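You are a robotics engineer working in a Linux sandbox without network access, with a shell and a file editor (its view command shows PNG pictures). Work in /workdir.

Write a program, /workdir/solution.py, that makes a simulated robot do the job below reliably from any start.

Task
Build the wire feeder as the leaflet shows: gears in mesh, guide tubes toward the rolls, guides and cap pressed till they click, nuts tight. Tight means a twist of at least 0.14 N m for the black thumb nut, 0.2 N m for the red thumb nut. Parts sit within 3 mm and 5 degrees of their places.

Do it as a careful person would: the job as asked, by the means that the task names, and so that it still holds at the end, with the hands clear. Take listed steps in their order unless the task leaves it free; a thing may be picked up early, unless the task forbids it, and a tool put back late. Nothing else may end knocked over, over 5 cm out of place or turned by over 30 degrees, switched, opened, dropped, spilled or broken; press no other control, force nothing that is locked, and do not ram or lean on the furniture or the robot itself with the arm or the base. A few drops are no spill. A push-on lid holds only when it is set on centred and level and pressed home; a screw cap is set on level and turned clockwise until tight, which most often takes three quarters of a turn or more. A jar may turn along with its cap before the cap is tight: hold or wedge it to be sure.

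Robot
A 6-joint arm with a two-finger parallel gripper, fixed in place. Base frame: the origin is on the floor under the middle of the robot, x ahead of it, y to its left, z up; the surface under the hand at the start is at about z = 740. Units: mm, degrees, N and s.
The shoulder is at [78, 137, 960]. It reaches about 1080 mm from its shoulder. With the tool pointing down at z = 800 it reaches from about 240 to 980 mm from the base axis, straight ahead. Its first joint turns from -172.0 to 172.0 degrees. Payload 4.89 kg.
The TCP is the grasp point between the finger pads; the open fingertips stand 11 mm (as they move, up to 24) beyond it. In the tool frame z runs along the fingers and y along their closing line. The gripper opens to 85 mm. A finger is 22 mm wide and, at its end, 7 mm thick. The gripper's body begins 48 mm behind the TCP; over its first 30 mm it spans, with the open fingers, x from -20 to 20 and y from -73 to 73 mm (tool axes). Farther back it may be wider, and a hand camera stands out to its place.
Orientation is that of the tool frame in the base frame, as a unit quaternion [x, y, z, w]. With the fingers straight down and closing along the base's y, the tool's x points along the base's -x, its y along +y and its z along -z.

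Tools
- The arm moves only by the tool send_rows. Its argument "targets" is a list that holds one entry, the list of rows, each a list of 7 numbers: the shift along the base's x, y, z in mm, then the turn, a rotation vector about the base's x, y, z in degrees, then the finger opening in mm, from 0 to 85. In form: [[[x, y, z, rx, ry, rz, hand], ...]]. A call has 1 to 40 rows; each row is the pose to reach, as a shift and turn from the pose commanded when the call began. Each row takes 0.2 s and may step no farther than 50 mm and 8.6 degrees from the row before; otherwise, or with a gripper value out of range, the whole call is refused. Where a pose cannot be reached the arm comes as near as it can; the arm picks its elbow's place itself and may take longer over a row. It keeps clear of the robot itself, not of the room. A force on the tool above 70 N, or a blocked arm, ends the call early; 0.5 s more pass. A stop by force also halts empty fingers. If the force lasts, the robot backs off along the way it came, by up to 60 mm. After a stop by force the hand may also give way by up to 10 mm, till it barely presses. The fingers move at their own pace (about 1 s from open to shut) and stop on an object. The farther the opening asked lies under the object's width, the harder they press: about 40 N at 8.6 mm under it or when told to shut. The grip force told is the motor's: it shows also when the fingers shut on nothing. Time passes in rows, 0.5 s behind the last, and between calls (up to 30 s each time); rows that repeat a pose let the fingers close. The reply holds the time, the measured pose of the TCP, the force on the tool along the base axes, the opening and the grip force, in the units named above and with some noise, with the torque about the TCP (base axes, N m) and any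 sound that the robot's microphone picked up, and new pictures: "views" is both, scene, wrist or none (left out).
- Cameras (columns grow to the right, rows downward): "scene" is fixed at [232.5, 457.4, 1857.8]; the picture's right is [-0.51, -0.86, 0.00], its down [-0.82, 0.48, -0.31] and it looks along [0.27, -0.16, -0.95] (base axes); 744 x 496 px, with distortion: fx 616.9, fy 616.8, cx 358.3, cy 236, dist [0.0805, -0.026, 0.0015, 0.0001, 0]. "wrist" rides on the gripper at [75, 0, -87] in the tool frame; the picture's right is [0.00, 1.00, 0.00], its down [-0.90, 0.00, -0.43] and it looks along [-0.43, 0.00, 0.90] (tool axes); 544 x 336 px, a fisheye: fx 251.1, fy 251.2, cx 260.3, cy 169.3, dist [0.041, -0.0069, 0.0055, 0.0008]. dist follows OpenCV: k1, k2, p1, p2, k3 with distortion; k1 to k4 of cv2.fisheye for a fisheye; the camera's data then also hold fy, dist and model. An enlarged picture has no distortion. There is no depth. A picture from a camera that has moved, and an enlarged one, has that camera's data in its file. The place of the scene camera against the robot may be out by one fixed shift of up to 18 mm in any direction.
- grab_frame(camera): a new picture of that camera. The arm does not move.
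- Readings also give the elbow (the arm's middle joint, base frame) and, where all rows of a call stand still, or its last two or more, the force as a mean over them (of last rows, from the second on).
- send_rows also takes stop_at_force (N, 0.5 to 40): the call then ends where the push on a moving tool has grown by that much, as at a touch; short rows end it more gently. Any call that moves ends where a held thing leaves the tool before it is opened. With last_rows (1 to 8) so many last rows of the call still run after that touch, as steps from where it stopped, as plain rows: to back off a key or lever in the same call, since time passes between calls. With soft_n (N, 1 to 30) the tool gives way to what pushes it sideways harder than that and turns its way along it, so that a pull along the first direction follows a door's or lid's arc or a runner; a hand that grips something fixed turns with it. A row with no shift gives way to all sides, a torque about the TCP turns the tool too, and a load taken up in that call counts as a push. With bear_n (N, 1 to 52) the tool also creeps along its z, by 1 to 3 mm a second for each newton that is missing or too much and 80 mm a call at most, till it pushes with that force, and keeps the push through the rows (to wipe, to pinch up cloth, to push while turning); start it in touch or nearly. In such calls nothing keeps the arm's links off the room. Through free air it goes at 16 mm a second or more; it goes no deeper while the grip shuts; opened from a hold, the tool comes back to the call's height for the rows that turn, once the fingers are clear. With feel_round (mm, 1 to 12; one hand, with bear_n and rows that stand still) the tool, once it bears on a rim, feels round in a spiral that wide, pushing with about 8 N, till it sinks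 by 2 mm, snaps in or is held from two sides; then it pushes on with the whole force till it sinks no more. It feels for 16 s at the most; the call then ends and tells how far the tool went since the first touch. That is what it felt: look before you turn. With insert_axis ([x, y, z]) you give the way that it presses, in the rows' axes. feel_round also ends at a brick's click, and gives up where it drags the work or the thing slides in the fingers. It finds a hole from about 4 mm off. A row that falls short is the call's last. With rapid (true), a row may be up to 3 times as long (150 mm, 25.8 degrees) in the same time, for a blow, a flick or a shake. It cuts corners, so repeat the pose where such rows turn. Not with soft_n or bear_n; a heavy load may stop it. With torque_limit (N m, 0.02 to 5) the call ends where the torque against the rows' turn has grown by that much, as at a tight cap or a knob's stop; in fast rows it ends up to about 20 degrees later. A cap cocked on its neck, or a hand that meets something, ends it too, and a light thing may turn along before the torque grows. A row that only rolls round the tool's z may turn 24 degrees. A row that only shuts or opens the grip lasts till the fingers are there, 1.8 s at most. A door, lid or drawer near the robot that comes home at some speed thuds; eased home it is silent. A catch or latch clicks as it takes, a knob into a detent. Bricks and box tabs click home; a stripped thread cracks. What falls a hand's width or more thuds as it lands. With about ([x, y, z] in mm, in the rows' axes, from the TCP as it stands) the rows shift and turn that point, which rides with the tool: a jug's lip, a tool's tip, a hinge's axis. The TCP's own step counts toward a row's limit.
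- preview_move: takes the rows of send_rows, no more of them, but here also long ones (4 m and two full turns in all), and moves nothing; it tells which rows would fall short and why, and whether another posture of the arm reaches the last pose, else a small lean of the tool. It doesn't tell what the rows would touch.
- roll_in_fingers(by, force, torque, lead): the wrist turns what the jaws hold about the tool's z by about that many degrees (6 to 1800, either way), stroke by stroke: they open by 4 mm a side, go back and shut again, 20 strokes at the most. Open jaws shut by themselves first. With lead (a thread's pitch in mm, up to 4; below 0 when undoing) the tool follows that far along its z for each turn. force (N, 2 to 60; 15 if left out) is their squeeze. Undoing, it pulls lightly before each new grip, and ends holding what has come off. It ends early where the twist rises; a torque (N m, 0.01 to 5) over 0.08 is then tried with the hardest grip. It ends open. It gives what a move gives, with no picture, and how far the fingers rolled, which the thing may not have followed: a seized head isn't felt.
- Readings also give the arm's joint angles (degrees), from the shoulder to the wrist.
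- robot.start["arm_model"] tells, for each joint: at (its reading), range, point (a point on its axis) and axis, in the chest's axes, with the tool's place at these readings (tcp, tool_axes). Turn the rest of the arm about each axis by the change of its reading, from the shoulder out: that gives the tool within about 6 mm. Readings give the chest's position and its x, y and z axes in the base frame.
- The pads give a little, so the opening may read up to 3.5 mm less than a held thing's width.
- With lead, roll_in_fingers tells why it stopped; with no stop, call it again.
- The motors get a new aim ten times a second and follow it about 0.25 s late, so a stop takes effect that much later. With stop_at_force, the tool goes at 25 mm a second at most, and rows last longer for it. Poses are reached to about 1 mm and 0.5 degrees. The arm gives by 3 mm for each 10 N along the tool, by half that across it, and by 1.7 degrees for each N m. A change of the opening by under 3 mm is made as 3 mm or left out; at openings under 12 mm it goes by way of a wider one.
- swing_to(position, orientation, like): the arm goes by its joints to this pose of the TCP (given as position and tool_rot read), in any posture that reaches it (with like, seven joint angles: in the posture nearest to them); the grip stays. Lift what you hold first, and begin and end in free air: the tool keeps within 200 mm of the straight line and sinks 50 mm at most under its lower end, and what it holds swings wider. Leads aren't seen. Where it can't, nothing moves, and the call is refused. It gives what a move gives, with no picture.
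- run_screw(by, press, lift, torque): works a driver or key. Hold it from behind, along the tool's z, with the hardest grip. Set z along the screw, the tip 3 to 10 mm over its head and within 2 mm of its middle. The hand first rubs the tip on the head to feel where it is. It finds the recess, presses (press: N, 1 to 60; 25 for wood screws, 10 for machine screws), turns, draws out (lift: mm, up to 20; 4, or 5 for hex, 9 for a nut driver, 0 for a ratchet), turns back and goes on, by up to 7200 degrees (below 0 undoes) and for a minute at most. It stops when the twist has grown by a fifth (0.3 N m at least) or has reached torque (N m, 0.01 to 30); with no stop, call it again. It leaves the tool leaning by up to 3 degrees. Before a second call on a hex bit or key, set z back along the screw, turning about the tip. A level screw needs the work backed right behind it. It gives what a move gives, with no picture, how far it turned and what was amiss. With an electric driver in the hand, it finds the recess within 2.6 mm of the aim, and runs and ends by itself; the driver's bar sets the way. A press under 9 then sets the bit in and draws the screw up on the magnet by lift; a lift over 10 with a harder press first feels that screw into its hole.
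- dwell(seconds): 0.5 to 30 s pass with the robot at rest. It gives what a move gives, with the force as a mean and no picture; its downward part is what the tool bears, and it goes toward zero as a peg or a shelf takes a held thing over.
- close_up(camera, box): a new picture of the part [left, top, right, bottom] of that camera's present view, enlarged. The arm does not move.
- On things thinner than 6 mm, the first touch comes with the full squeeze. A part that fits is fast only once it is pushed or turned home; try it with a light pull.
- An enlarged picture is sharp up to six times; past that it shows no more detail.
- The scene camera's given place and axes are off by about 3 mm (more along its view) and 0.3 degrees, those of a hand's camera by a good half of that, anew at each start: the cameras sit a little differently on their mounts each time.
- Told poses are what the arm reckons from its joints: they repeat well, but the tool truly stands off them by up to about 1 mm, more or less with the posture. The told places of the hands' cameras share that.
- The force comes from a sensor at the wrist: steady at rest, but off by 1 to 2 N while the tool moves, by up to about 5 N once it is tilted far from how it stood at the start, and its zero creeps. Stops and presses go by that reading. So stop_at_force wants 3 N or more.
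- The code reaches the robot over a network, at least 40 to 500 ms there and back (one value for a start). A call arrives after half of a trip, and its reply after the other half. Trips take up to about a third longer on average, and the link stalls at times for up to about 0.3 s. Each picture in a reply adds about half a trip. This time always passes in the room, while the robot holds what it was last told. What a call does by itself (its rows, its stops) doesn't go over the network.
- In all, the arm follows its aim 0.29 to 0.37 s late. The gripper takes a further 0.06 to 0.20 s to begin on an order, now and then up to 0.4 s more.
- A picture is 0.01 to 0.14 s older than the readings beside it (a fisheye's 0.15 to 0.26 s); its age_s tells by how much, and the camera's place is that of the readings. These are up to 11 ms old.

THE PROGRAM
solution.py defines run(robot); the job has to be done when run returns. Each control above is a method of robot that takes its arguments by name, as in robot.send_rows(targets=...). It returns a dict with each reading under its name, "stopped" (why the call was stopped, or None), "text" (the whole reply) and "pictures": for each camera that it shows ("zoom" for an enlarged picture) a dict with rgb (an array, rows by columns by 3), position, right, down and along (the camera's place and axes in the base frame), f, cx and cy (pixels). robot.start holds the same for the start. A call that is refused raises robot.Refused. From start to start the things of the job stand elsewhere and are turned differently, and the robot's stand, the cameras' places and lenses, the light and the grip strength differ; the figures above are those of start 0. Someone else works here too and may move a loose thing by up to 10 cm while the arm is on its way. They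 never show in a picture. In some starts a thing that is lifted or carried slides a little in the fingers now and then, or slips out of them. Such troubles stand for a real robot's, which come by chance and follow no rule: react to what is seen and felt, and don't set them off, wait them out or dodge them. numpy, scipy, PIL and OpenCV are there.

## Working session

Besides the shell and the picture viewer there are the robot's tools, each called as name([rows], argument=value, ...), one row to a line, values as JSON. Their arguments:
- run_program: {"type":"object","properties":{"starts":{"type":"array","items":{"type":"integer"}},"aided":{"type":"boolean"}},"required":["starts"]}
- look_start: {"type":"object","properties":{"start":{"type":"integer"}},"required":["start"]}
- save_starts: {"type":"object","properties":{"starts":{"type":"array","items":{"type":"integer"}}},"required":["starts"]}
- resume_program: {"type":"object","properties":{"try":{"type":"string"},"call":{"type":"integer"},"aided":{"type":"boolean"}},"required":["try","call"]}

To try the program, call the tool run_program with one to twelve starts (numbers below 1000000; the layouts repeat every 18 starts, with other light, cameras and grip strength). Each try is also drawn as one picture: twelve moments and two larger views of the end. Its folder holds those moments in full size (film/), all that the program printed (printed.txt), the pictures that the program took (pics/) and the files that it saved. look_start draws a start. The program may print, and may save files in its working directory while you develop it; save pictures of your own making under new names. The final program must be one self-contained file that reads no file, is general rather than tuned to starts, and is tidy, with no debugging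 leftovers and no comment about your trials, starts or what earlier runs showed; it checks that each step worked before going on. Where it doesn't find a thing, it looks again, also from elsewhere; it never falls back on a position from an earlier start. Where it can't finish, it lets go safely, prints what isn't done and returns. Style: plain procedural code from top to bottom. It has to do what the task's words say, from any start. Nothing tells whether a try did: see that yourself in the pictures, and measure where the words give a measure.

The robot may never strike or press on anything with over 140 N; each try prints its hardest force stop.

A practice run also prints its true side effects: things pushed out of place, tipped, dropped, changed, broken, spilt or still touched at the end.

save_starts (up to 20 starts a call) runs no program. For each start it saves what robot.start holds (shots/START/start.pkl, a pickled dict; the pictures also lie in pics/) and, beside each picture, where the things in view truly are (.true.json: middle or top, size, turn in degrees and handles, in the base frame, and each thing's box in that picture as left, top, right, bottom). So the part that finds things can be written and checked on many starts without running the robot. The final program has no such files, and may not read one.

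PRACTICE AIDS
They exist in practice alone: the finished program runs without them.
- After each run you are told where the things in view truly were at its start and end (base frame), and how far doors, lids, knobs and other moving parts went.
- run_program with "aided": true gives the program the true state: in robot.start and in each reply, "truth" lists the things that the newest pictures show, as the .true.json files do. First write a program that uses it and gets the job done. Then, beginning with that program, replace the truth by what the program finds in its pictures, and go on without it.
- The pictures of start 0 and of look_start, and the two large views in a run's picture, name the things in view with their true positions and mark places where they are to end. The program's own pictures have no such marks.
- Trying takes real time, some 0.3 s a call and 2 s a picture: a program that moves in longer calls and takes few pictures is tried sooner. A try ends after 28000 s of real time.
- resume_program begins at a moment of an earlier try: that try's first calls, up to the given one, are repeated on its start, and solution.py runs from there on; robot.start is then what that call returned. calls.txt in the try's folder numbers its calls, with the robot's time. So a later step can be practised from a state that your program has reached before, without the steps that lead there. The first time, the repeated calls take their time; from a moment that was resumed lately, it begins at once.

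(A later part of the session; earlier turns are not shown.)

```bash
cd /workdir && cat src/e_survey.py
```

```text
# ---------------------------------------------------------------- finding the loose parts

DARK = ['pinion', 'black nut', 'roll']


def middle_of(part):
    return apply(part.pose, MIDDLES[part.kind])


def resting(kind, pose, point=None):
    """The pose, brought down on the table; with a point, so that the part's middle lies over it."""
    lowest = min(apply(pose, SHAPES[kind]['edges'][:, :3])[:, 2].min(), pose[2, 3])
    aside = (0, 0) if point is None else (point - apply(pose, MIDDLES[kind]))[:2]
    return shift(*aside, rig.table - lowest) @ pose


def on_table(part):
    return part.pose[2, 3] < resting(part.kind, part.pose)[2, 3] + 5


def is_tilted(pose):
    return np.abs(pose[2, :3]).max() < 0.99


def stance(tilt, side):
    """The orientation of a part that is tilted from upright toward one of its sides."""
    return turn(y=tilt) @ turn(z=-side)


def attitudes(kind):
    """The ways in which a part may lie, the usual ones first: the orientations to try, and the match they need."""
    period = PERIODS[kind] or 1
    upright = [turn(z=yaw) for yaw in np.arange(0, period, 4.5)]
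    lying = [turn(z=yaw) @ turn(x=side) for yaw in range(0, 360, 6) for side in (90, -90)]
    ways = [(lying, 0), (upright, 0)] if 'guide' in kind else [(upright, 0)]
    if kind in rig.dropped:
        for tilt, sides in list(STANCES[kind].items())[1:]:
            yaws = np.arange(0, period if tilt == 180 else 360, 6)
            ways += [([turn(z=yaw) @ stance(tilt, side) for yaw in yaws], 0.72) for side in sides if side < period]
    return ways


def refit(shot, kind, pose, span=0.0):
    """Refines the pose of a part that rests on a level face; also gives the share of its edges that are confirmed."""
    spins = PERIODS[kind] or abs(pose[2, 2]) < 0.99
    if span:
        poses = spun(pose, (0, -2.5, 2.5, -5, 5) if spins else (0,), MIDDLES[kind])
        pose = search(shot, SHAPES[kind], poses, grid(span, 0.7), 0.7)
    return fit([shot], SHAPES[kind], pose, [2, 2, 0, 0, 0, 4 if spins else 0], FINE[1:], about=MIDDLES[kind])


def best_twin(shot, kind, pose, benefit=0.0):
    """The pose, which has the benefit of doubt, or one that looks much the same, as the telling details decide."""
    details, twins = TWINS.get(kind, ([], [np.eye(4)]))
    poses = [refit(shot, kind, resting(kind, pose @ twin))[0] for twin in twins]
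    scores = [sum(agreement(shot, detail, pose) for detail in details) for pose in poses]
    return poses[np.argmax(np.add(scores, benefit * np.eye(len(poses))[0]))]


def has_hue(shot, kind, pose):
    """Whether the picture has the colour of that kind of part where the pose puts it."""
    def hue(colours):
        red, green, blue = np.log(colours.reshape(-1, 3) + 8.0).T
        return np.median([red - green, blue - green], 1)

    points = 0.8 * SHAPES[kind]['edges'][:, :3] + 0.2 * np.array(MIDDLES[kind])
    own = hue(sample(shot['rgb'], project(shot, apply(inverse(shot['camera']) @ pose, points))[None]))
    usual = HUES.get(kind, (0.03, -0.03))
    return length(own - hue(shot['rgb'][::4, ::4]) - usual) < 0.2 + 0.35 * length(usual)


def recognise(shot, kind, point):
    """The part of that kind that best explains the picture round the point."""
    best = None
    for orientations, least in attitudes(kind):
        poses = [resting(kind, orientation, point) for orientation in orientations]
        pose = search(shot, SHAPES[kind], poses, grid(13.5, 1.5), 1.5)
        pose, share = refit(shot, kind, pose, 2.8)
        if kind in TWINS and share > 0.4 and not is_tilted(pose):
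            pose, share = refit(shot, kind, best_twin(shot, kind, pose))
        share *= 1 if has_hue(shot, kind, pose) else 0.4
        if best is None or share > max(best.share + 0.08, least):
            best = SimpleNamespace(kind=kind, pose=pose, share=share, close=shot['radius'] < 120)
        if best.share > 0.9:
            break
    return best


def table_in_view(shot, points, margin):
    """Which of the points lie over the table and in plain view, by that margin in mm."""
    x, y, _ = apply(inverse(rig.bench), points).T
    local = apply(inverse(shot['camera']), points)
    screens = shot['screens'] + moved(BODY, rig.plate)['solids'] + moved(LEAFLET, rig.leaflet)['solids']
    seen = (np.abs(x) < 600) & (y > -312) & (y < 440)
    seen &= inside(shot, project(shot, local), 2 + margin * shot['f'] / local[:, 2:].clip(50))
    eye = shot['camera'][:3, 3]
    behind = eye + (points - eye) * (rig.table + 1 - eye[2]) / (points[:, 2:] - eye[2])
    seen[seen] = unhidden(behind[seen], eye, screens, margin + 3)
    return seen


def apart(a, b):
    return length((a - b)[:2])


def stands_clear(point, parts, distance=24):
    """Whether the point is neither near the middle of one of the parts nor in its body."""
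    bodies = [one for part in parts for one in part_blocks(part.kind, part.pose)]
    return all(apart(point, middle_of(part)) > distance for part in parts) and clearance(np.r_[point, 4][None], bodies) > 0


def table_top(shot):
    """The picture as seen from above, at the height of the loose parts: colours, what is table, and the points."""
    image, _, points = plan_view(shot, shift(*shot['target'][:2], rig.table + 12), *[1.4 * shot['radius']] * 2)
    return image, table_in_view(shot, points.reshape(-1, 3), 0).reshape(image.shape[:2]), points


def patches(image, seen, points):
    """Each patch on the table that has the tint of a part: the kinds that it may be, and its middle."""
    image = np.where(seen[..., None], image, np.median(image[seen], 0))
    ground = cv2.medianBlur(image.astype(np.uint8), 111)
    red, green, blue = np.log((cv2.GaussianBlur(image, (0, 0), 1) + 8) / (ground + 8.0)).transpose(2, 0, 1)
    tint = np.dstack([green, red - green, blue - green])
    found = []
    for kinds, *ranges in TINTS:
        low, high = np.transpose(ranges)
        mask = (seen & (tint > low).all(2) & (tint < high).all(2)).astype(np.uint8)
        mask = cv2.morphologyEx(cv2.morphologyEx(mask, cv2.MORPH_OPEN, np.ones((3, 3))), cv2.MORPH_CLOSE, np.ones((7, 7)))
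        found += [(kinds, points[blob].mean(0)) for blob in blobs(mask, 50 if kinds == ['roll'] else 130, 6000)]
    return found


def outlines(image, seen, points):
    """The middle of each thing on the table that has sharp edges, which a shadow has not."""
    level = np.log(image + 8)
    detail = np.abs(cv2.GaussianBlur(level, (0, 0), 1.2) - cv2.GaussianBlur(level, (0, 0), 3)).max(2)
    mask = (detail > 0.035) * cv2.erode(seen.astype(np.uint8), np.ones((11, 11)))
    return [points[blob].mean(0) for blob in blobs(cv2.morphologyEx(mask, cv2.MORPH_CLOSE, np.ones((9, 9))), 200, 6000)]


def parts_in(shot, known, expected):
    """The parts on the table, apart from the known ones. From afar, a thing that matches no shape well counts too."""
    top = table_top(shot)
    if top[1].sum() < 1000:
        return []
    needed = [seat.kind for seat in rig.steps]
    found, tried = [], []
    places = [(DARK if part.kind in DARK else [part.kind], middle_of(part)) for part in expected]
    for kinds, point in places + patches(*top):
        for kind in [kind for kind in kinds if kind in needed]:
            if stands_clear(point, known + [other for other in found if other.share > 0.8]):
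                if all(kind != other or apart(point, place) > 4 for other, place in tried):
                    found.append(recognise(shot, kind, point))
                    tried.append((kind, point))
    best = []
    for part in sorted(found, key=lambda part: -part.share - 0.2 * (part.kind == 'arm')):
        if part.share > 0.55 and stands_clear(middle_of(part), known + best):
            best.append(part)
    missing = [] if any(part.kind == needed[0] for part in rig.loose + best) else needed[:1]
    for point in outlines(*top):
        if stands_clear(point, known + best, 32) and table_in_view(shot, point[None], 10)[0]:
            kinds = [kind for kind in DARK if kind in needed] + missing or needed[-1:]
            part = max((recognise(shot, kind, point) for kind in dict.fromkeys(kinds)), key=lambda part: part.share)
            if (part.share > 0.55 or not part.close) and stands_clear(middle_of(part), known + best):
                best.append(part)
    return best


def notice(shot):
    """Brings the list of loose parts up to date with a picture."""
    def well_seen(part):
        point = middle_of(part)
        return apart(point, shot['target']) < 1.4 * shot['radius'] - 25 and table_in_view(shot, point[None], 18)[0]

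    known = [part for part in rig.loose if part.close and well_seen(part) and refit(shot, part.kind, part.pose, 2.8)[1] > 0.6]
    expected = [part for part in rig.loose if well_seen(part)]
    rig.loose = known + [part for part in rig.loose if not well_seen(part)]
    for part in parts_in(shot, known, expected):
        others = [other for other in rig.loose if stands_clear(middle_of(other), [part])]
        if well_seen(part) or len(others) == len(rig.loose):
            rig.loose = others + [part]


def survey(wanted=None):
    """Looks over the whole table, or till a part of the wanted kind is known; from other sides each time."""
    rig.surveys += 1
    for x, y in ((0, -170), (-380, -170), (-380, 150), (0, 150), (380, 150), (380, -170)):
        shot = view(apply(rig.bench, [x, y, -50]), 400, 230, skip=(rig.surveys - 1) % 3 * 2)
        if shot is not None:
            notice(shot)
        if any(part.kind == wanted and part.share > 0.55 for part in rig.loose):
            return


def screens():
    """The solids that may hide a part on the feeder: the plate, the parts fitted to it and the part in the hand."""
    shapes = [moved(SHAPES[part.kind], part.pose) for part in rig.fitted]
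    if rig.held is not None:
        shapes.append(moved(SHAPES[rig.held.kind], rig.tool @ rig.held.grip))
    return joined(moved(prism(oblong(200, 155), -PLATE_HEIGHT, -1.5, show=''), rig.plate), *shapes)['solids']


def all_orientations(kind):
    """Orientations of a part, about 15 degrees apart."""
    return [turn(z=yaw) @ stance(tilt, side) for tilt in range(0, 181, 15) for side in range(0, PERIODS[kind] or 1, 15)
            for yaw in np.linspace(0, 360, int(24 * np.sin(np.radians(tilt))) + 1, endpoint=False)]


def views_round(point):
    """Three pictures of the point, from sides that lie far apart."""
    poses, shots = list(viewpoints(point, 200, 22))[:24], []
    while poses and len(shots) < 3:
        poses.sort(key=lambda pose: -min([length((pose @ rig.mount - shot['camera'])[:3, 3]) for shot in shots] + [999]))
        if travel(poses.pop(0)):
            shots.append(snapshot(point, 55))
    return shots


def any_pose(shots, kind, point):
    """The part of that kind that best explains the pictures round the point, however it leans; or None."""
    shape, things, hidden_by = SHAPES[kind], obstacles(), screens()
    floor = shift(z=PLATE_HEIGHT * (point[2] > rig.plate[2, 3]))
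    lying = [floor @ resting(kind, orientation, point) for way, _ in attitudes(kind) for orientation in way]
    leaning = [floor @ resting(kind, orientation, point) for orientation in all_orientations(kind)]
    raised = np.vstack([grid(12, 3) + [0, 0, height] for height in range(0, 31, 3)])
    guesses = best_matches(shots, shape, lying, grid(13.5, 1.5), 1.5)[:10]
    guesses += best_matches(shots, shape, leaning, raised, 3)[:60]
    found = []
    for guess in guesses:
        pose, share = fit(shots, shape, guess, [3, 3, 3, 8, 8, 8], (4, 3, 3, 2, 2) + FINE, hidden_by, about=MIDDLES[kind])
        if clearance(carried(pose, part_balls(kind)), things) > -5 and has_hue(shots[0], kind, pose):
            found.append(SimpleNamespace(kind=kind, pose=pose, share=share, close=True))
    return max(found, key=lambda part: part.share, default=None)


def study(kind, point):
    """Lists a fallen part of that kind, if one lies round the point."""
    rig.opening = 85.0
    shots = views_round(point)
    part = any_pose(shots, kind, point) if len(shots) > 1 else None
    if part is not None and part.share > 0.55:
        rig.loose.append(part)


def follow_plate(shot):
    """Measures the plate afresh, since the feeder may have been shifted; tells whether it was found."""
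    pose, share = fit([shot], PLATE, rig.plate, [1, 1, 0, 0, 0, 0.5], (3, 2) + FINE, screens())
    for span, step in ((20, 1), (110, 3)):
        if share < 0.8:
            guess = search(shot, PLATE, spun(rig.plate, step * np.arange(-8, 9)), grid(span, step), step)
            other = fit([shot], PLATE, guess, [3, 3, 0, 0, 0, 2], (3, 2) + FINE, screens())
            pose, share = other if other[1] > share else (pose, share)
    if share > 0.5:
        for part in rig.fitted:
            part.pose = pose @ inverse(rig.plate) @ part.pose
        rig.plate = pose
    return share > 0.5


def watch_feeder():
    """Takes the picture against which a part that falls on the feeder will stand out."""
    rig.opening = 85.0
    rig.watched = view(rig.plate[:3, 3], 280, 135)
    if rig.watched is not None:
        follow_plate(rig.watched)


def search_feeder(kind):
    """Looks for a fallen part where the feeder differs most from its last picture."""
    rig.opening = 85.0
    if rig.watched is None or not travel(rig.watched['read']):
        return
    shots = rig.watched, snapshot(rig.watched['target'], rig.watched['radius'])
    (old, seen, points), (new, _, _) = (plan_view(shot, rig.plate @ shift(z=15), 104, 82) for shot in shots)
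    change = np.log(cv2.GaussianBlur(new + 8, (0, 0), 1) / cv2.GaussianBlur(old + 8, (0, 0), 1))
    change = seen * np.abs(change - np.median(change, (0, 1))).max(2).clip(0, 0.5)
    spots = blobs(cv2.morphologyEx((change > 0.15).astype(np.uint8), cv2.MORPH_CLOSE, np.ones((5, 5))), 100, 9000)
    if spots:
        spot = max(spots, key=lambda spot: change[spot].sum())
        study(kind, np.average(points[spot], 0, change[spot] ** 2))


def inspect(part, skip=0):
    """Looks closely at where the part was last seen, and lists afresh what lies there."""
    point, wanted = middle_of(part), rig.steps[0].kind
    shot = view(point, 210, 80, skip=skip) if on_table(part) else None
    if shot is not None:
        notice(shot)
    rig.loose = [other for other in rig.loose if other is not part]
    if not on_table(part):
        search_feeder(part.kind)
    elif wanted in rig.dropped and shot is not None and all(other.kind != wanted for other in rig.loose):
        for spot in outlines(*table_top(shot)):
            if apart(spot, point) < 30 and stands_clear(spot, rig.loose):
                study(wanted, spot)


def look_round(point):
    """Looks over the table round the point."""
    for skip in (0, 3):
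        shot = view([point[0], point[1], rig.table + 10], 330, 170, skip=skip)
        if shot is not None:
            notice(shot)


def locate(kind):
    """A loose part of that kind that a close look has shown, or None."""
    last_survey = rig.surveys + 3
    for attempt in range(24):
        listed = [part for part in rig.loose if part.kind == kind and part.share > 0.55]
        doubtful = [part for part in rig.loose if not part.close and (part.share < 0.7 or {kind, part.kind} <= {*DARK})]
        if listed:
            part = min(listed, key=lambda part: (on_table(part), part.share < 0.7, not part.close,
                                                 apart(middle_of(part), rig.tool[:3, 3])))
            if part.close:
                return part
            inspect(part, skip=attempt % 3)
            if stands_clear(middle_of(part), [other for other in rig.loose if other.close]):
                look_round(middle_of(part))
        elif doubtful:
            inspect(min(doubtful, key=lambda part: part.share), skip=attempt % 3)
        elif rig.surveys < last_survey:
            survey(kind)
    return None
```

```bash
cd /workdir && cat src/f_grip.py
```

```text
# ---------------------------------------------------------------- taking hold

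def pinches(point, angles, width, attitude=np.eye(4), leans=(0,)):
    """Holds round a point of a part, at which the fingertips end: the tool's pose in the part's frame, and the width."""
    holds = []
    for angle in angles:
        for lean in leans:
            aside = 6.5 * np.clip(lean / 30, -1, 1)
            rise = (11 - abs(aside)) * abs(np.sin(np.radians(lean)))
            tips = shift(*point) @ attitude @ shift(z=rise) @ turn(z=angle) @ turn(y=lean) @ shift(x=-aside)
            holds.append(SimpleNamespace(tool=tips @ DOWN @ shift(z=-fingertip(width)), width=width,
                                         risk=0.15 * abs(lean)))
    return holds


ALL_ROUND = range(0, 360, 15)
CROSSWISE = (90, 270)
LEANS = (0, 15, -15, 30, -30, 45, -45)
STEEP = 0.57  # the cosine of the most that the hand may lean


def fitting_holds(kind, leans=(0,)):
    """The holds with which a part can be put in its seat."""
    if 'guide' in kind:
        return pinches((0, 0, 30), CROSSWISE, 12, leans=leans)
    point, angles, width = {'pinion': ((0, 0, 10), ALL_ROUND, 16), 'gear': ((0, 0, 10), range(0, 360, 90), 15),
                            'cap': ((0, 0, 3), ALL_ROUND, 18), 'roll': ((0, 0, 2), ALL_ROUND, 37),
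                            'arm': ((0, 2, 6), CROSSWISE, 30)}.get(kind, ((0, 0, 8), ALL_ROUND, 26))
    return pinches(point, angles, width, leans=leans)


def clasps(point, angles, width, half_breadth, half_height, attitude=np.eye(4)):
    """Holds from all round the closing line on two opposite faces of a part, deep ones and shallow ones."""
    holds = []
    for lean in range(0, 360, 15):
        corner = half_breadth * abs(np.sin(np.radians(lean))) + half_height * abs(np.cos(np.radians(lean)))
        for overlap in (14, 10, 7, 5):
            tool = turn(y=lean) @ shift(z=corner - overlap) @ DOWN @ shift(z=-fingertip(width))
            holds += [SimpleNamespace(tool=shift(*point) @ attitude @ turn(z=angle) @ tool, width=width,
                                      risk=6 + 30 / overlap) for angle in angles]
    return holds


@cache
def carrying_holds(kind):
    """All holds with which a part can be lifted."""
    holds, ends = fitting_holds(kind, LEANS), turn(x=90)
    if 'guide' in kind:
        for side in (-1, 1):
            holds += pinches((0, side, 31), CROSSWISE, 12, turn(x=-45 * side))
            holds += pinches((0, -7 * side, 8), CROSSWISE, 12, turn(x=-90 * side), LEANS)
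            holds += pinches((0, -7 * side, 22), (0, 180), 44, turn(x=-90 * side), LEANS)
        for height in (9, 35):
            holds += clasps((0, 0, height), CROSSWISE, 12, 9, 9) + clasps((0, 0, height), (0, 180), 18, 6, 9)
        holds += clasps((0, 0, 22), (0, 180), 44, 6, 9, ends) + clasps((0, 0, 22), (0, 180), 18, 6, 9)
    elif kind == 'arm':
        holds += pinches((0, -8.3, 6), (0, 180), 75.5, leans=LEANS)
        holds += clasps((0, 0, 11), CROSSWISE, 30, 11, 11) + clasps((0, 14, 11), (0, 180), 21.5, 11, 11, ends)
    elif kind == 'gear':
        holds += pinches((0, 0, 1.5), ALL_ROUND, 44, leans=LEANS) + clasps((0, 0, 4), range(0, 360, 18), 44, 0, 4)
        holds += clasps((0, 0, 14), range(0, 360, 90), 15, 7, 6)
    elif kind == 'pinion':
        holds += clasps((0, 0, 4), ALL_ROUND, 28, 0, 4) + clasps((0, 0, 14), ALL_ROUND, 16, 0, 5.5)
    else:
        height, width = 2 * MIDDLES[kind][2], holds[0].width
        holds += clasps((0, 0, height - 6), ALL_ROUND, width, 0, 6) + clasps(MIDDLES[kind], (0, 180), height, 7, 7, ends)
        holds += pinches((0, 0, height - 2.5), ALL_ROUND, width, turn(x=180), (0, 45, -45))
        for yaw in ALL_ROUND if kind == 'cap' else ():
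            holds += pinches((0, 0, 6.3), (0, 180), width, turn(z=yaw) @ turn(y=135))
    body = part_blocks(kind, np.eye(4))
    return [hold for hold in holds if clearance(carried(hold.tool, hand_balls(wide(hold))), body) > 0.3]


@cache
def ways_upright(kind):
    """Each stance of a part with the holds that it admits and the number of moves that it is from upright."""
    holds = carrying_holds(kind)
    tools = np.array([hold.tool for hold in holds])
    hands = np.array([carried(hold.tool, hand_balls(wide(hold))) for hold in holds])
    settling = {tilt: range(0, 360, 15) for tilt in SETTLING_TILTS.get(kind, ())}
    stances = []
    for tilt, side in [(tilt, side) for tilt, sides in {**STANCES[kind], **settling}.items() for side in sides]:
        up = stance(tilt, side)[2, :3]
        floor = (SHAPES[kind]['edges'][:, :3] @ up).min()
        admits = (tools[:, :3, 2] @ up < -STEEP) & ((hands[..., :3] @ up - hands[..., 3]).min(1) > floor)
        admits &= np.abs(tools[:, :3, 1] @ up) < 0.2
        moves = 0 if tilt == 0 else tilt / 90 if tilt in settling else 9
        stances.append(SimpleNamespace(attitude=stance(tilt, side), admits=admits, moves=moves))
    for _ in range(3):
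        for one in stances:
            one.moves = min([one.moves] + [other.moves + 1 for other in stances if (one.admits & other.admits).any()])
    return sorted(stances, key=lambda one: one.moves)


def wide(hold):
    """The opening with which the fingers come to a hold and leave it."""
    return min(hold.width + 9, 85)


def backed(tool, distance):
    return tool @ shift(z=-distance)


def room_for(hold, pose, things):
    """How much room the hand has as it comes to this hold on a part, or leaves it; below zero where it cannot."""
    tool = pose @ hold.tool
    if tool[2, 2] > -STEEP or not (reachable(tool) and reachable(backed(tool, 40))):
        return -10.0
    if any(length(difference(tool, miss) / [6, 6, 6, 20, 20, 20]) < 1 for miss in rig.misses):
        return -10.0
    least = np.inf
    for distance in (0, 12, 25, 40):
        least = min(least, room(backed(tool, distance), hand_balls(wide(hold)), things))
        if least < -1:
            break
    return least


def plan_fitting(kind, pose, seat, things):
    """The hold, and the pose on the plate, that leave most room for a part that lies at the pose; or None."""
    best, best_score = None, -np.inf
    for hold in fitting_holds(kind):
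        here = room_for(hold, pose, things)
        if here < 1.5 or pose[2, 2] < 0.99:
            continue
        roll = posture(pose @ hold.tool)[1]
        for goal in [seat.pose @ turn(z=angle) for angle in range(0, 360, seat.period)]:
            goal_roll = posture(rig.plate @ goal @ hold.tool)[1]
            score = min(here, 10) - 0.01 * abs(roll) - 0.02 * abs(goal_roll - roll) - 0.02 * abs(goal_roll)
            if score + 6 > best_score:
                there = room_for(hold, rig.plate @ goal, things)
                if there > 0.3 and score + min(there, 6) > best_score:
                    best, best_score = (hold, goal), score + min(there, 6)
    return best


def free_spots(near, things):
    """Clear places on the table within easy reach, the nearest first."""
    spots = [apply(rig.bench, [x, y, -PLATE_HEIGHT]) for x in range(-520, 521, 20) for y in range(-260, 121, 20)]
    spots = [spot for spot in spots if 450 < apart(spot, rig.shoulder) < 800]
    rooms = [min(clearance(np.array([[*spot, 0]]), things), 80) for spot in spots]
    order = np.argsort([apart(spot, near) - 8 * free for spot, free in zip(spots, rooms)])
    return [spots[k] for k in order]


def plan_parking(part, hold, target, seat, spots, things):
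    """A pose on the table, in the target stance, where this hold can leave the part and the next can take it."""
    holds = carrying_holds(part.kind)
    onward = [target.admits & other.admits for other in ways_upright(part.kind) if other.moves < target.moves]
    onward = sorted([holds[k] for k in np.flatnonzero(np.any(onward, 0))], key=lambda hold: hold.risk)[:12]
    roll = posture(part.pose @ hold.tool)[1]
    for spot in spots:
        poses = [resting(part.kind, turn(z=yaw) @ target.attitude, spot) for yaw in range(0, 360, 20)]
        poses.sort(key=lambda pose: abs(posture(pose @ hold.tool)[1] - roll) - 0.5 * posture(pose @ hold.tool)[0])
        for pose in [pose for pose in poses if room_for(hold, pose, things) > 1.9]:
            if any(room_for(other, pose, things) > 1.9 for other in onward):
                return pose
            if target.moves == 0 and plan_fitting(part.kind, pose, seat, things):
                return pose
    return None


def plan_moving(part, seat, margin):
    """A hold with that much room, and a pose on the table as near to upright as one move can bring the part; or None."""
    things = obstacles(without=part)
    spots = free_spots(middle_of(part), things)[:30:6]
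    rooms = np.array([room_for(hold, part.pose, things) for hold in carrying_holds(part.kind)])
    costs = [hold.risk + 5 * (part.pose @ hold.tool)[2, 2] + 10 * abs((part.pose @ hold.tool)[2, 1])
             for hold in carrying_holds(part.kind)] - rooms.clip(0, 6)
    for moves in sorted({target.moves for target in ways_upright(part.kind)}):
        options = [(costs[k], k, target) for target in ways_upright(part.kind) if target.moves == moves
                   for k in np.flatnonzero(target.admits & (rooms > margin))]
        for _, k, target in sorted(options, key=lambda option: option[0])[:8]:
            hold = carrying_holds(part.kind)[k]
            pose = plan_parking(part, hold, target, seat, spots, things)
            if pose is not None:
                return hold, pose
    return None


def holding():
    """Whether the fingers still stand on what they took."""
    return rig.held is not None and -4.5 < rig.gap - rig.held.hold.width < 3


def lift(distance):
    return glide(drawn_in(rig.aim, rig.aim[2, 3] + distance), step=15, stop_at_force=25)


def pick(part, hold):
    """Takes the part up after a last look at it; tells whether it is in the hand."""
    rig.opening = wide(hold)
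    part.close = False
    if not travel(backed(part.pose @ hold.tool, 40)):
        rig.misses.append(part.pose @ hold.tool)
        return False
    shot = snapshot(middle_of(part), 45)
    pose, share = refit(shot, part.kind, part.pose, 4.2)
    if share < 0.55:
        return False
    if on_table(part) and not is_tilted(pose):
        twin = best_twin(shot, part.kind, pose, 0.15)
        if length(difference(twin, pose)[3:]) > 10:
            part.pose, part.close = twin, True
            return False
    tool = pose @ hold.tool
    if follow(between(rig.aim, tool, 5) + [tool], stop_at_force=6)['stopped']:
        short = length((rig.tool - tool)[:3, 3])
        glide(backed(tool, 40 if short > 2 else short + 1))
        if short > 2:
            rig.misses.append(tool)
            return False
    rig.held = SimpleNamespace(kind=part.kind, hold=hold, grip=inverse(rig.tool) @ pose)
    set_opening(0)
    if not holding() or (lift(32)['stopped'] and holding()):
        rig.misses.append(tool)
        let_go()
        return False
    rig.loose = [other for other in rig.loose if other is not part]
    return holding()


def measure_grip():
    """Finds how the part now lies in the fingers, where it may have slid; tells whether the picture confirms it."""
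    held = rig.held
    shape, middle = SHAPES[held.kind], MIDDLES[held.kind]
    shot = snapshot(apply(rig.tool @ held.grip, middle), 42)
    axes, expected = shot['tool'], shot['tool'] @ held.grip
    pivot = shift(*apply(axes, [0, 0, fingertip(rig.gap) - 4]))
    tilted = [pivot @ turn(*angle * axes[:3, 1]) @ inverse(pivot) @ expected for angle in range(-30, 31, 3)]
    best, best_score = None, 0.45
    for poses, most_slide, tilt, doubt in (([expected], 1, 0, 0), ([expected], 9, 0, 0.08), (tilted, 9, 4, 0.3)):
        slides = [(0, y, z) for y in np.arange(-1.4, 1.5, 0.7) for z in np.arange(-0.7, most_slide, 0.7)]
        pose = search(shot, shape, poses, slides @ axes[:3, :3].T, 0.7)
        spread = [0.05 + tilt / 8, 1, 2, tilt / 4, tilt, 2 if PERIODS[held.kind] else 0]
        pose, share = fit([shot], shape, pose, spread, FINE[2:], axes=axes, about=middle)
        if share - doubt > best_score:
            best, best_score = pose, share - doubt
    if best is not None:
        held.grip = inverse(axes) @ best
    return best is not None


def let_go(distance=40):
    """Opens the fingers a little and draws them back."""
    set_opening(wide(rig.held.hold))
    rig.held = None
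    glide(drawn_in(backed(rig.aim, distance), 0), step=15)


def lower(goal, force=5.0, step=2.5):
    """Goes toward the goal till something touches."""
    return follow(between(rig.aim, goal, step), stop_at_force=force)


def set_down(pose):
    """Puts the held part down on the table in this pose, and lets go only once it stands there."""
    held = rig.held
    if not travel(shift(z=32) @ pose @ inverse(held.grip)) or not holding():
        return False
    measure_grip()
    tool = pose @ inverse(held.grip)
    if not lower(shift(z=7) @ tool, step=5)['stopped']:
        lower(shift(z=-7) @ tool, 4.0, 1.5)
    if not holding():
        return False
    if rig.tool[2, 3] > tool[2, 3] + 6:
        lift(32)
        return False
    let_go()
    rig.loose.append(SimpleNamespace(kind=held.kind, pose=pose, share=1.0, close=not is_tilted(pose)))
    return True


def put_aside():
    """Puts the held part down at a free place, upright if the hold allows it."""
    held, things = rig.held, obstacles()
    stances = [one.attitude for one in ways_upright(held.kind)]
    for spot in free_spots(rig.tool[:3, 3], things)[:60:15]:
        poses = (resting(held.kind, turn(z=yaw) @ attitude, spot) for attitude in stances for yaw in range(0, 360, 30))
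        pose = next((pose for pose in poses if room_for(held.hold, pose, things) > 1.5), None)
        if not holding() or pose is not None and set_down(pose):
            return
```

```bash
cd /workdir && cat src/g_seat.py && cat src/d_look.py
```

```text
# ---------------------------------------------------------------- putting parts in their seats

MESH_YAW = 8.04
THREAD_START = 27.3
THREADS = {'black nut': (1.0, 0.14), 'red nut': (1.25, 0.2)}  # pitch, and the twist that counts as tight


def seat_for(kind, at, height, yaw=0.0, period=15, entry=POST_HEIGHT):
    """A seat: its pose on the plate, its symmetry, and the height at which the part's foot meets it."""
    return SimpleNamespace(kind=kind, pose=shift(*at, height) @ turn(z=yaw), period=period, entry=entry)


def leaflet_steps():
    return [seat_for('pinion', DRIVE, 1.5, period=90),
            seat_for('gear', SHAFTS[0], 1.5, MESH_YAW, 18), seat_for('gear', SHAFTS[1], 1.5, -MESH_YAW, 18),
            seat_for('cap', DRIVE, 21),
            seat_for('inlet guide', SOCKETS[0], -8, 0, 360, 0), seat_for('centre guide', SOCKETS[1], -8, 0, 180, 0),
            seat_for('outlet guide', SOCKETS[2], -8, 180, 360, 0),
            *[seat_for('roll', at, 9.5, period=90) for at in SHAFTS],
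            *[seat_for('black nut', at, 22.3) for at in SHAFTS],
            *[seat_for('arm', at, 0, period=360) for at in STUDS],
            *[seat_for('red nut', at, 21.5) for at in STUDS]]


def check_seat(shot, kind, goal):
    """The part as the picture shows it at or over this pose on the plate, and by how much it stands too high."""
    pose = rig.plate @ goal
    pose = search(shot, SHAPES[kind], [pose], np.outer(np.arange(-2.1, 12, 0.7), [0, 0, 1]), 0.7, screens())
    spread = [0.1, 0.1, 3, 0, 0, 3 if PERIODS[kind] else 0]
    pose, share = fit([shot], SHAPES[kind], pose, spread, FINE, screens(), rig.plate)
    return SimpleNamespace(kind=kind, pose=pose, share=share, close=True, high=(inverse(rig.plate @ goal) @ pose)[2, 3])


def confirm_seat(kind, goal):
    """Looks, if need be from other sides too, whether the part sits in its seat, and lists it as fitted or loose."""
    middle = apply(rig.plate @ goal, MIDDLES[kind])
    seen = [check_seat(snapshot(middle, 50), kind, goal)]
    for skip in (2, 5):
        shot = None if seen[-1].share > 0.6 and seen[-1].high < 2.6 else view(middle, 150, 50, ahead=25, skip=skip)
        if shot is not None:
            seen.append(check_seat(shot, kind, goal))
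    part = max(seen, key=lambda part: part.share + 0.15 * (part.high < 2.6))
    if part.share < 0.45:
        rig.dropped.add(kind)
        search_feeder(kind)
    else:
        (rig.fitted if part.high < 2.6 else rig.loose).append(part)
    return part.share >= 0.45 and part.high < 2.6


def height_held():
    """How high the foot of the held part stands over the plate."""
    return (inverse(rig.plate) @ rig.tool @ rig.held.grip)[2, 3]


def turned(tool, angle, axis):
    """The tool pose, turned round the upright through the origin of axis."""
    pivot = shift(*axis[:3, 3])
    return pivot @ turn(z=angle) @ inverse(pivot) @ tool


def ease_in(seat, goal, depth):
    """Lowers the held part till its foot is within depth of the goal; feels for the way where it catches."""
    lower(shift(z=-2) @ rig.plate @ goal @ inverse(rig.held.grip))
    for reach in (0, 3, 0, 4.5):
        if not holding() or height_held() < goal[2, 3] + depth:
            break
        if reach:
            send([rig.aim] * 5, bear_n=10, feel_round=reach)
        else:
            swing = 6 if seat.kind in ('pinion', 'gear', 'roll') else 2
            send([turned(rig.aim, swing * np.sin(k * np.pi / 6), rig.plate @ goal) for k in range(13)], bear_n=7)
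    return holding() and height_held() < goal[2, 3] + depth


def click_in(seat, goal):
    """Presses the held part home; tells whether it clicked, or is at least seen to stand deep in its seat."""
    clicks = rig.clicks
    if not ease_in(seat, goal, 4):
        return False
    for force in (26, 34):
        send([rig.aim] * 14, bear_n=force)
        if rig.clicks > clicks:
            return True
    send([rig.aim] * 5, bear_n=5)
    return holding() and measure_grip() and height_held() < goal[2, 3] + 3


def press_from_above(seat):
    """Pushes a part home with the tips of the shut fingers."""
    top = apply(rig.plate @ seat.pose, [0, 0, 2 * MIDDLES[seat.kind][2]])
    tool = rig.aim.copy()
    tool[:3, 3] = top + [0, 0, fingertip(0)]
    set_opening(0)
    glide(shift(z=14) @ tool)
    lower(shift(z=-2) @ tool)
    send([rig.aim] * 16, bear_n=38)
    glide(shift(z=50) @ tool, step=15)


def stroke_range(tool_at):
    """The widest range of yaws through which the open fingers can turn round a nut."""
    balls, things = hand_balls(32), obstacles()
    yaws = posture(tool_at(0))[1] - np.arange(-160, 161, 4)
    clear = np.array([[room(tool_at(yaw), balls, things) > 0.5 for yaw in yaws]])
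    runs = blobs(clear, 1, len(yaws)) or [~clear]
    return yaws[max(runs, key=np.sum)[0]][[0, -1]]


def tighten(seat):
    """Screws the held nut down clockwise, stroke by stroke, till it twice withstands well over its tight twist."""
    pitch, tight = THREADS[seat.kind]
    axis = rig.plate @ shift(*seat.pose[:2, 3])
    off_middle, height, snug, proofs = rig.held.grip[1, 3], THREAD_START, False, 0

    def tool_at(yaw, sunk=0.0):
        foot = max(height - sunk * pitch / 360, seat.pose[2, 3])
        return axis @ shift(z=foot + 11.5) @ turn(z=yaw) @ DOWN @ shift(0, -off_middle, -fingertip(26))

    start = rig.aim.copy()
    first = [shift(z=-1 - angle * pitch / 360) @ turned(start, -angle, axis) for angle in range(0, 91, 10)]
    send(first, torque_limit=0.1)
    height -= pitch / 4
    for _ in range(60):
        begin, end = stroke_range(lambda yaw: tool_at(yaw, 320))
        now = begin + posture(tool_at(begin))[1] - posture(rig.tool)[1]
        back = [rig.aim] + [tool_at(yaw) for yaw in np.linspace(now, begin, int(abs(begin - now) / 22) + 2)]
        send(back + [tool_at(begin)] * 2, [32] * (len(back) + 1) + [0])
        if not holding():
            return False
        near_home = height < seat.pose[2, 3] + 1.5
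        sweep, step = (min(begin - end, 40), 2) if snug else (begin - end, 8.4 if near_home else 20)
        angles = np.linspace(0, sweep, int(np.ceil(sweep / step)) + 1)
        roll = posture(rig.tool)[1]
        reply = send([tool_at(begin - angle, angle) for angle in angles], torque_limit=1.9 * tight if snug else 0.08)
        height -= (posture(rig.tool)[1] - roll) * pitch / 360
        proofs += snug and bool(reply['stopped'] or reply['moment'][2] > 1.4 * tight)
        snug = bool(reply['stopped']) or reply['moment'][2] > 0.06
        if proofs == 2:
            return True
    return False


def install(seat, goal):
    """Carries the held part to its seat, puts it in and checks it; tells whether it sits there."""
    held = rig.held
    rise = seat.entry - seat.pose[2, 3]
    if seat.kind in THREADS:
        begin, _ = stroke_range(lambda yaw: rig.plate @ shift(*seat.pose[:2, 3], THREAD_START - 1) @ turn(z=yaw) @ DOWN
                                @ shift(z=-8 - fingertip(26)))
        goal = seat.pose @ turn(z=begin - heading((held.hold.tool @ inverse(DOWN))[:3, 0]))
    if not (travel(shift(z=rise + 14) @ rig.plate @ goal @ inverse(held.grip)) and holding()):
        return False
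    if not (follow_plate(snapshot(rig.plate[:3, 3], 125)) and measure_grip()):
        return False
    glide(shift(z=rise + 4) @ rig.plate @ goal @ inverse(held.grip))
    clicks, pressed = rig.clicks, seat.kind == 'cap' or 'guide' in seat.kind
    if seat.kind in THREADS:
        lower(shift(z=rise - 3) @ rig.plate @ goal @ inverse(held.grip), 4.0, 1.5)
        done = holding() and tighten(seat)
    else:
        done = click_in(seat, goal) if pressed else ease_in(seat, goal, 2.5)
    if not done:
        glide(shift(z=rise + 14) @ rig.aim, step=5, stop_at_force=15)
        return False
    let_go()
    if pressed and rig.clicks == clicks:
        part = check_seat(snapshot(apply(rig.plate @ goal, MIDDLES[seat.kind]), 50), seat.kind, goal)
        if part.share > 0.6 and part.high < 4:
            press_from_above(seat)
    return confirm_seat(seat.kind, goal)


def look_for_dropped():
    """Looks for the part that has left the fingers."""
    kind, point = rig.held.kind, apply(rig.tool @ rig.held.grip, MIDDLES[rig.held.kind])
    print(f'The {kind} slipped out of the fingers.')
    rig.held = None
    rig.dropped.add(kind)
    lift(50)
    look_round(point)
    search_feeder(kind)


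def assemble(seat):
    """Fetches a part and puts it in the seat; tells whether that worked."""
    if seat.kind == 'roll':
        gear = min(rig.fitted, key=lambda part: apart(part.pose[:3, 3], (rig.plate @ seat.pose)[:3, 3]))
        seat.pose = shift(*seat.pose[:3, 3]) @ turn(z=heading((inverse(rig.plate) @ gear.pose)[:3, 0]))
    watch_feeder()
    for _ in range(14):
        part = locate(seat.kind)
        if part is None:
            return False
        fitting = on_table(part) and plan_fitting(part.kind, part.pose, seat, obstacles(without=part))
        moving = None if fitting else plan_moving(part, seat, 1.5) or plan_moving(part, seat, -1.0)
        if fitting and pick(part, fitting[0]):
            for _ in range(2):
                if holding() and install(seat, fitting[1]):
                    return True
        elif moving and pick(part, moving[0]):
            set_down(moving[1])
        elif not (fitting or moving):
            part.close, rig.misses = False, []
        if holding():
            put_aside()
        if holding():
            return False
        if rig.held is not None:
            look_for_dropped()
    return False


def retreat():
    """Sets down what may still be in the fingers, and raises the open hand clear of everything."""
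    if holding():
        lower(shift(z=rig.table - rig.aim[2, 3]) @ rig.aim, step=5)
        let_go()
    rig.opening = 85.0
    travel(drawn_in(rig.aim, rig.table + 300))


def run(robot):
    wake(robot)
    rig.steps = leaflet_steps()
    try:
        if find_feeder() and find_leaflet() and calibrate():
            survey()
            while rig.steps and assemble(rig.steps[0]):
                rig.steps.pop(0)
        else:
            print('The feeder and its leaflet could not be made out.')
    except robot.Refused as refusal:
        print(f'A move was refused: {refusal}')
    retreat()
    print('Not fitted: ' + ', '.join(seat.kind for seat in rig.steps) if rig.steps else 'The wire feeder is built.')


# ---------------------------------------------------------------- looking round

def viewpoints(target, distance, ahead=10.0):
    """Clear tool poses that show the target from that distance, seen that many degrees ahead; the best first."""
    bearing = heading(target - rig.shoulder)
    camera = rig.mount[:3, 3] + distance * np.array([-np.sin(np.radians(ahead)), 0, np.cos(np.radians(ahead))])
    balls, things, spin_now = moving_balls(), obstacles(), lean_and_spin(rig.aim)[2]
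    options = [(abs(lean) + 0.1 * abs(bearing + spin - spin_now) + 0.05 * abs(spin), lean, spin)
               for lean in (0, 10, 20, 30, 40, -15, -30) for spin in range(-150, 151, 30)]
    for _, lean, spin in sorted(options):
        pose = shift(*target) @ turn(z=bearing) @ turn(y=-lean) @ turn(z=spin) @ DOWN @ shift(*-camera)
        if reachable(pose, 15) and room(pose, balls, things) > 15:
            yield pose


def view(target, distance, radius, ahead=10.0, skip=0):
    """Moves the camera over the target and takes a picture; None where there is no way."""
    for number, pose in enumerate(viewpoints(np.array(target, float), distance, ahead)):
        if number >= skip and travel(pose):
            return snapshot(target, radius)
    return None


def plan_view(shot, origin, half_width, half_depth, scale=1.0):
    """The picture as seen from above on the plane of origin: colours, what is in view, and the points."""
    xs, ys = (np.arange(-half, half, 1 / scale) for half in (half_width, half_depth))
    points = apply(origin, np.stack([*np.meshgrid(xs, ys), np.zeros((len(ys), len(xs)))], -1))
    pixels = project(shot, apply(inverse(shot['camera']), points))
    return sample(shot['rgb'], pixels).astype(np.float32), inside(shot, pixels, 2), points


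def blobs(mask, least, most):
    count, labels, stats, _ = cv2.connectedComponentsWithStats(mask.astype(np.uint8))
    return [labels == k for k in range(1, count) if least <= stats[k, cv2.CC_STAT_AREA] <= most]


def plate_in(shot, target):
    """The plate's pose, from its two outer blue sockets, or None."""
    image, seen, points = plan_view(shot, shift(*target), 300, 400)
    blue = seen & (image[..., 2] > 1.5 * image[..., 0] + 8) & (image[..., 2] > 1.2 * image[..., 1])
    spots = [points[blob].mean(0) for blob in blobs(blue, 100, 450)]
    best, best_share = None, 0.6
    for a in spots:
        for b in spots:
            if abs(length(b - a) - 2 * SOCKETS[2][0]) < 8:
                pose = shift(*(a + b) / 2) @ turn(z=heading(b - a)) @ shift(y=-SOCKETS[1][1])
                pose, share = fit([shot], PLATE, pose, [5, 5, 10, 0, 0, 3], (4, 4, 3, 2, 1.5))
                if share > best_share:
                    best, best_share = pose, share
    return best


def find_feeder():
    for x, y in [(x, y) for x in (660, 500, 800) for y in (200, -120, -450)]:
        target = np.array([x, y, TABLE + PLATE_HEIGHT])
        shot = view(target, 410, 230)
        rig.plate = None if shot is None else plate_in(shot, target)
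        if rig.plate is not None:
            rig.table, rig.bench = rig.plate[2, 3] - PLATE_HEIGHT, rig.plate.copy()
            rig.far_shots.append(shot)
            return True
    return False


def find_leaflet():
    """Finds the leaflet that stands behind the feeder, so that the arm can keep clear of it."""
    foot = rig.plate @ shift(0, 200, -PLATE_HEIGHT)
    offsets = np.array([(x, y, 0) for x in range(-220, 221, 4) for y in range(-80, 81, 4)]) @ foot[:3, :3].T
    for aside in (0, 100, -100):
        shot = view(apply(foot, [aside, -10, 30]), 480, 300, ahead=22)
        if shot is not None:
            pose = search(shot, LEAFLET, spun(foot, range(-24, 25, 2)), offsets, 4)
            pose, share = fit([shot], LEAFLET, pose, [8, 8, 0, 0, 0, 3], (6, 6, 4, 3, 3, 2, 2))
            if share > 0.5:
                rig.leaflet = pose
                rig.far_shots.append(shot)
                return True
    return False


def align_readings(shots):
    """Splits the camera's told place, against the tool's, into its mount and an offset that is fixed in the room."""
    matrix = np.vstack([np.c_[np.eye(3), shot['read'][:3, :3]] for shot in shots])
    gaps = np.concatenate([(shot['told'] - shot['read'])[:3, 3] for shot in shots])
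    rig.camera_offset, place = np.split(np.linalg.lstsq(matrix, gaps, rcond=None)[0], 2)
    turns = [(inverse(shot['read']) @ shot['told'])[:3, :3] for shot in shots]
    rig.mount = shift(*place) @ turn(*Rotation.from_matrix(turns).mean().as_rotvec(degrees=True))
    for shot in shots:
        shot['told'] = shift(*-rig.camera_offset) @ shot['told']


def calibrate():
    """Finds how the hand camera truly sits, and the plate, from views of the plate from all sides."""
    middle = apply(rig.plate, [0, -10, 0])
    spin_now = heading(middle - rig.shoulder) - 10
    views = [(-140, 0, 130), (-90, 0, 70), (-45, -22, 110), (0, 0, 70), (45, 22, 110), (90, 0, 70), (140, 0, 130)]
    shots = []
    for spin, lean, height in views:
        pose = shift(*middle) @ turn(z=spin_now + spin) @ turn(y=lean) @ shift(35, 0, height) @ DOWN
        if reachable(pose) and room(pose, moving_balls(), obstacles()) > 15 and travel(pose):
            shots.append(snapshot(middle, 100))
    if len(shots) < 4:
        return False
    align_readings(shots + rig.far_shots)

    def locate(shot, x):
        return shot['told'] @ nudged(np.eye(4), x[:6]), nudged(rig.plate, x[6:])

    spread = [2, 2, 3, 0.3, 0.3, 0.3, 5, 5, 3, 0.1, 0.1, 2]
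    x, share = adjust(shots + rig.far_shots, PLATE, locate, spread, (6, 6, 5, 4, 3, 2, 2) + FINE)
    rig.mount_error, rig.plate = nudged(np.eye(4), x[:6]), nudged(rig.plate, x[6:])
    rig.table, rig.bench = rig.plate[2, 3] - PLATE_HEIGHT, rig.plate.copy()
    return share > 0.6
```

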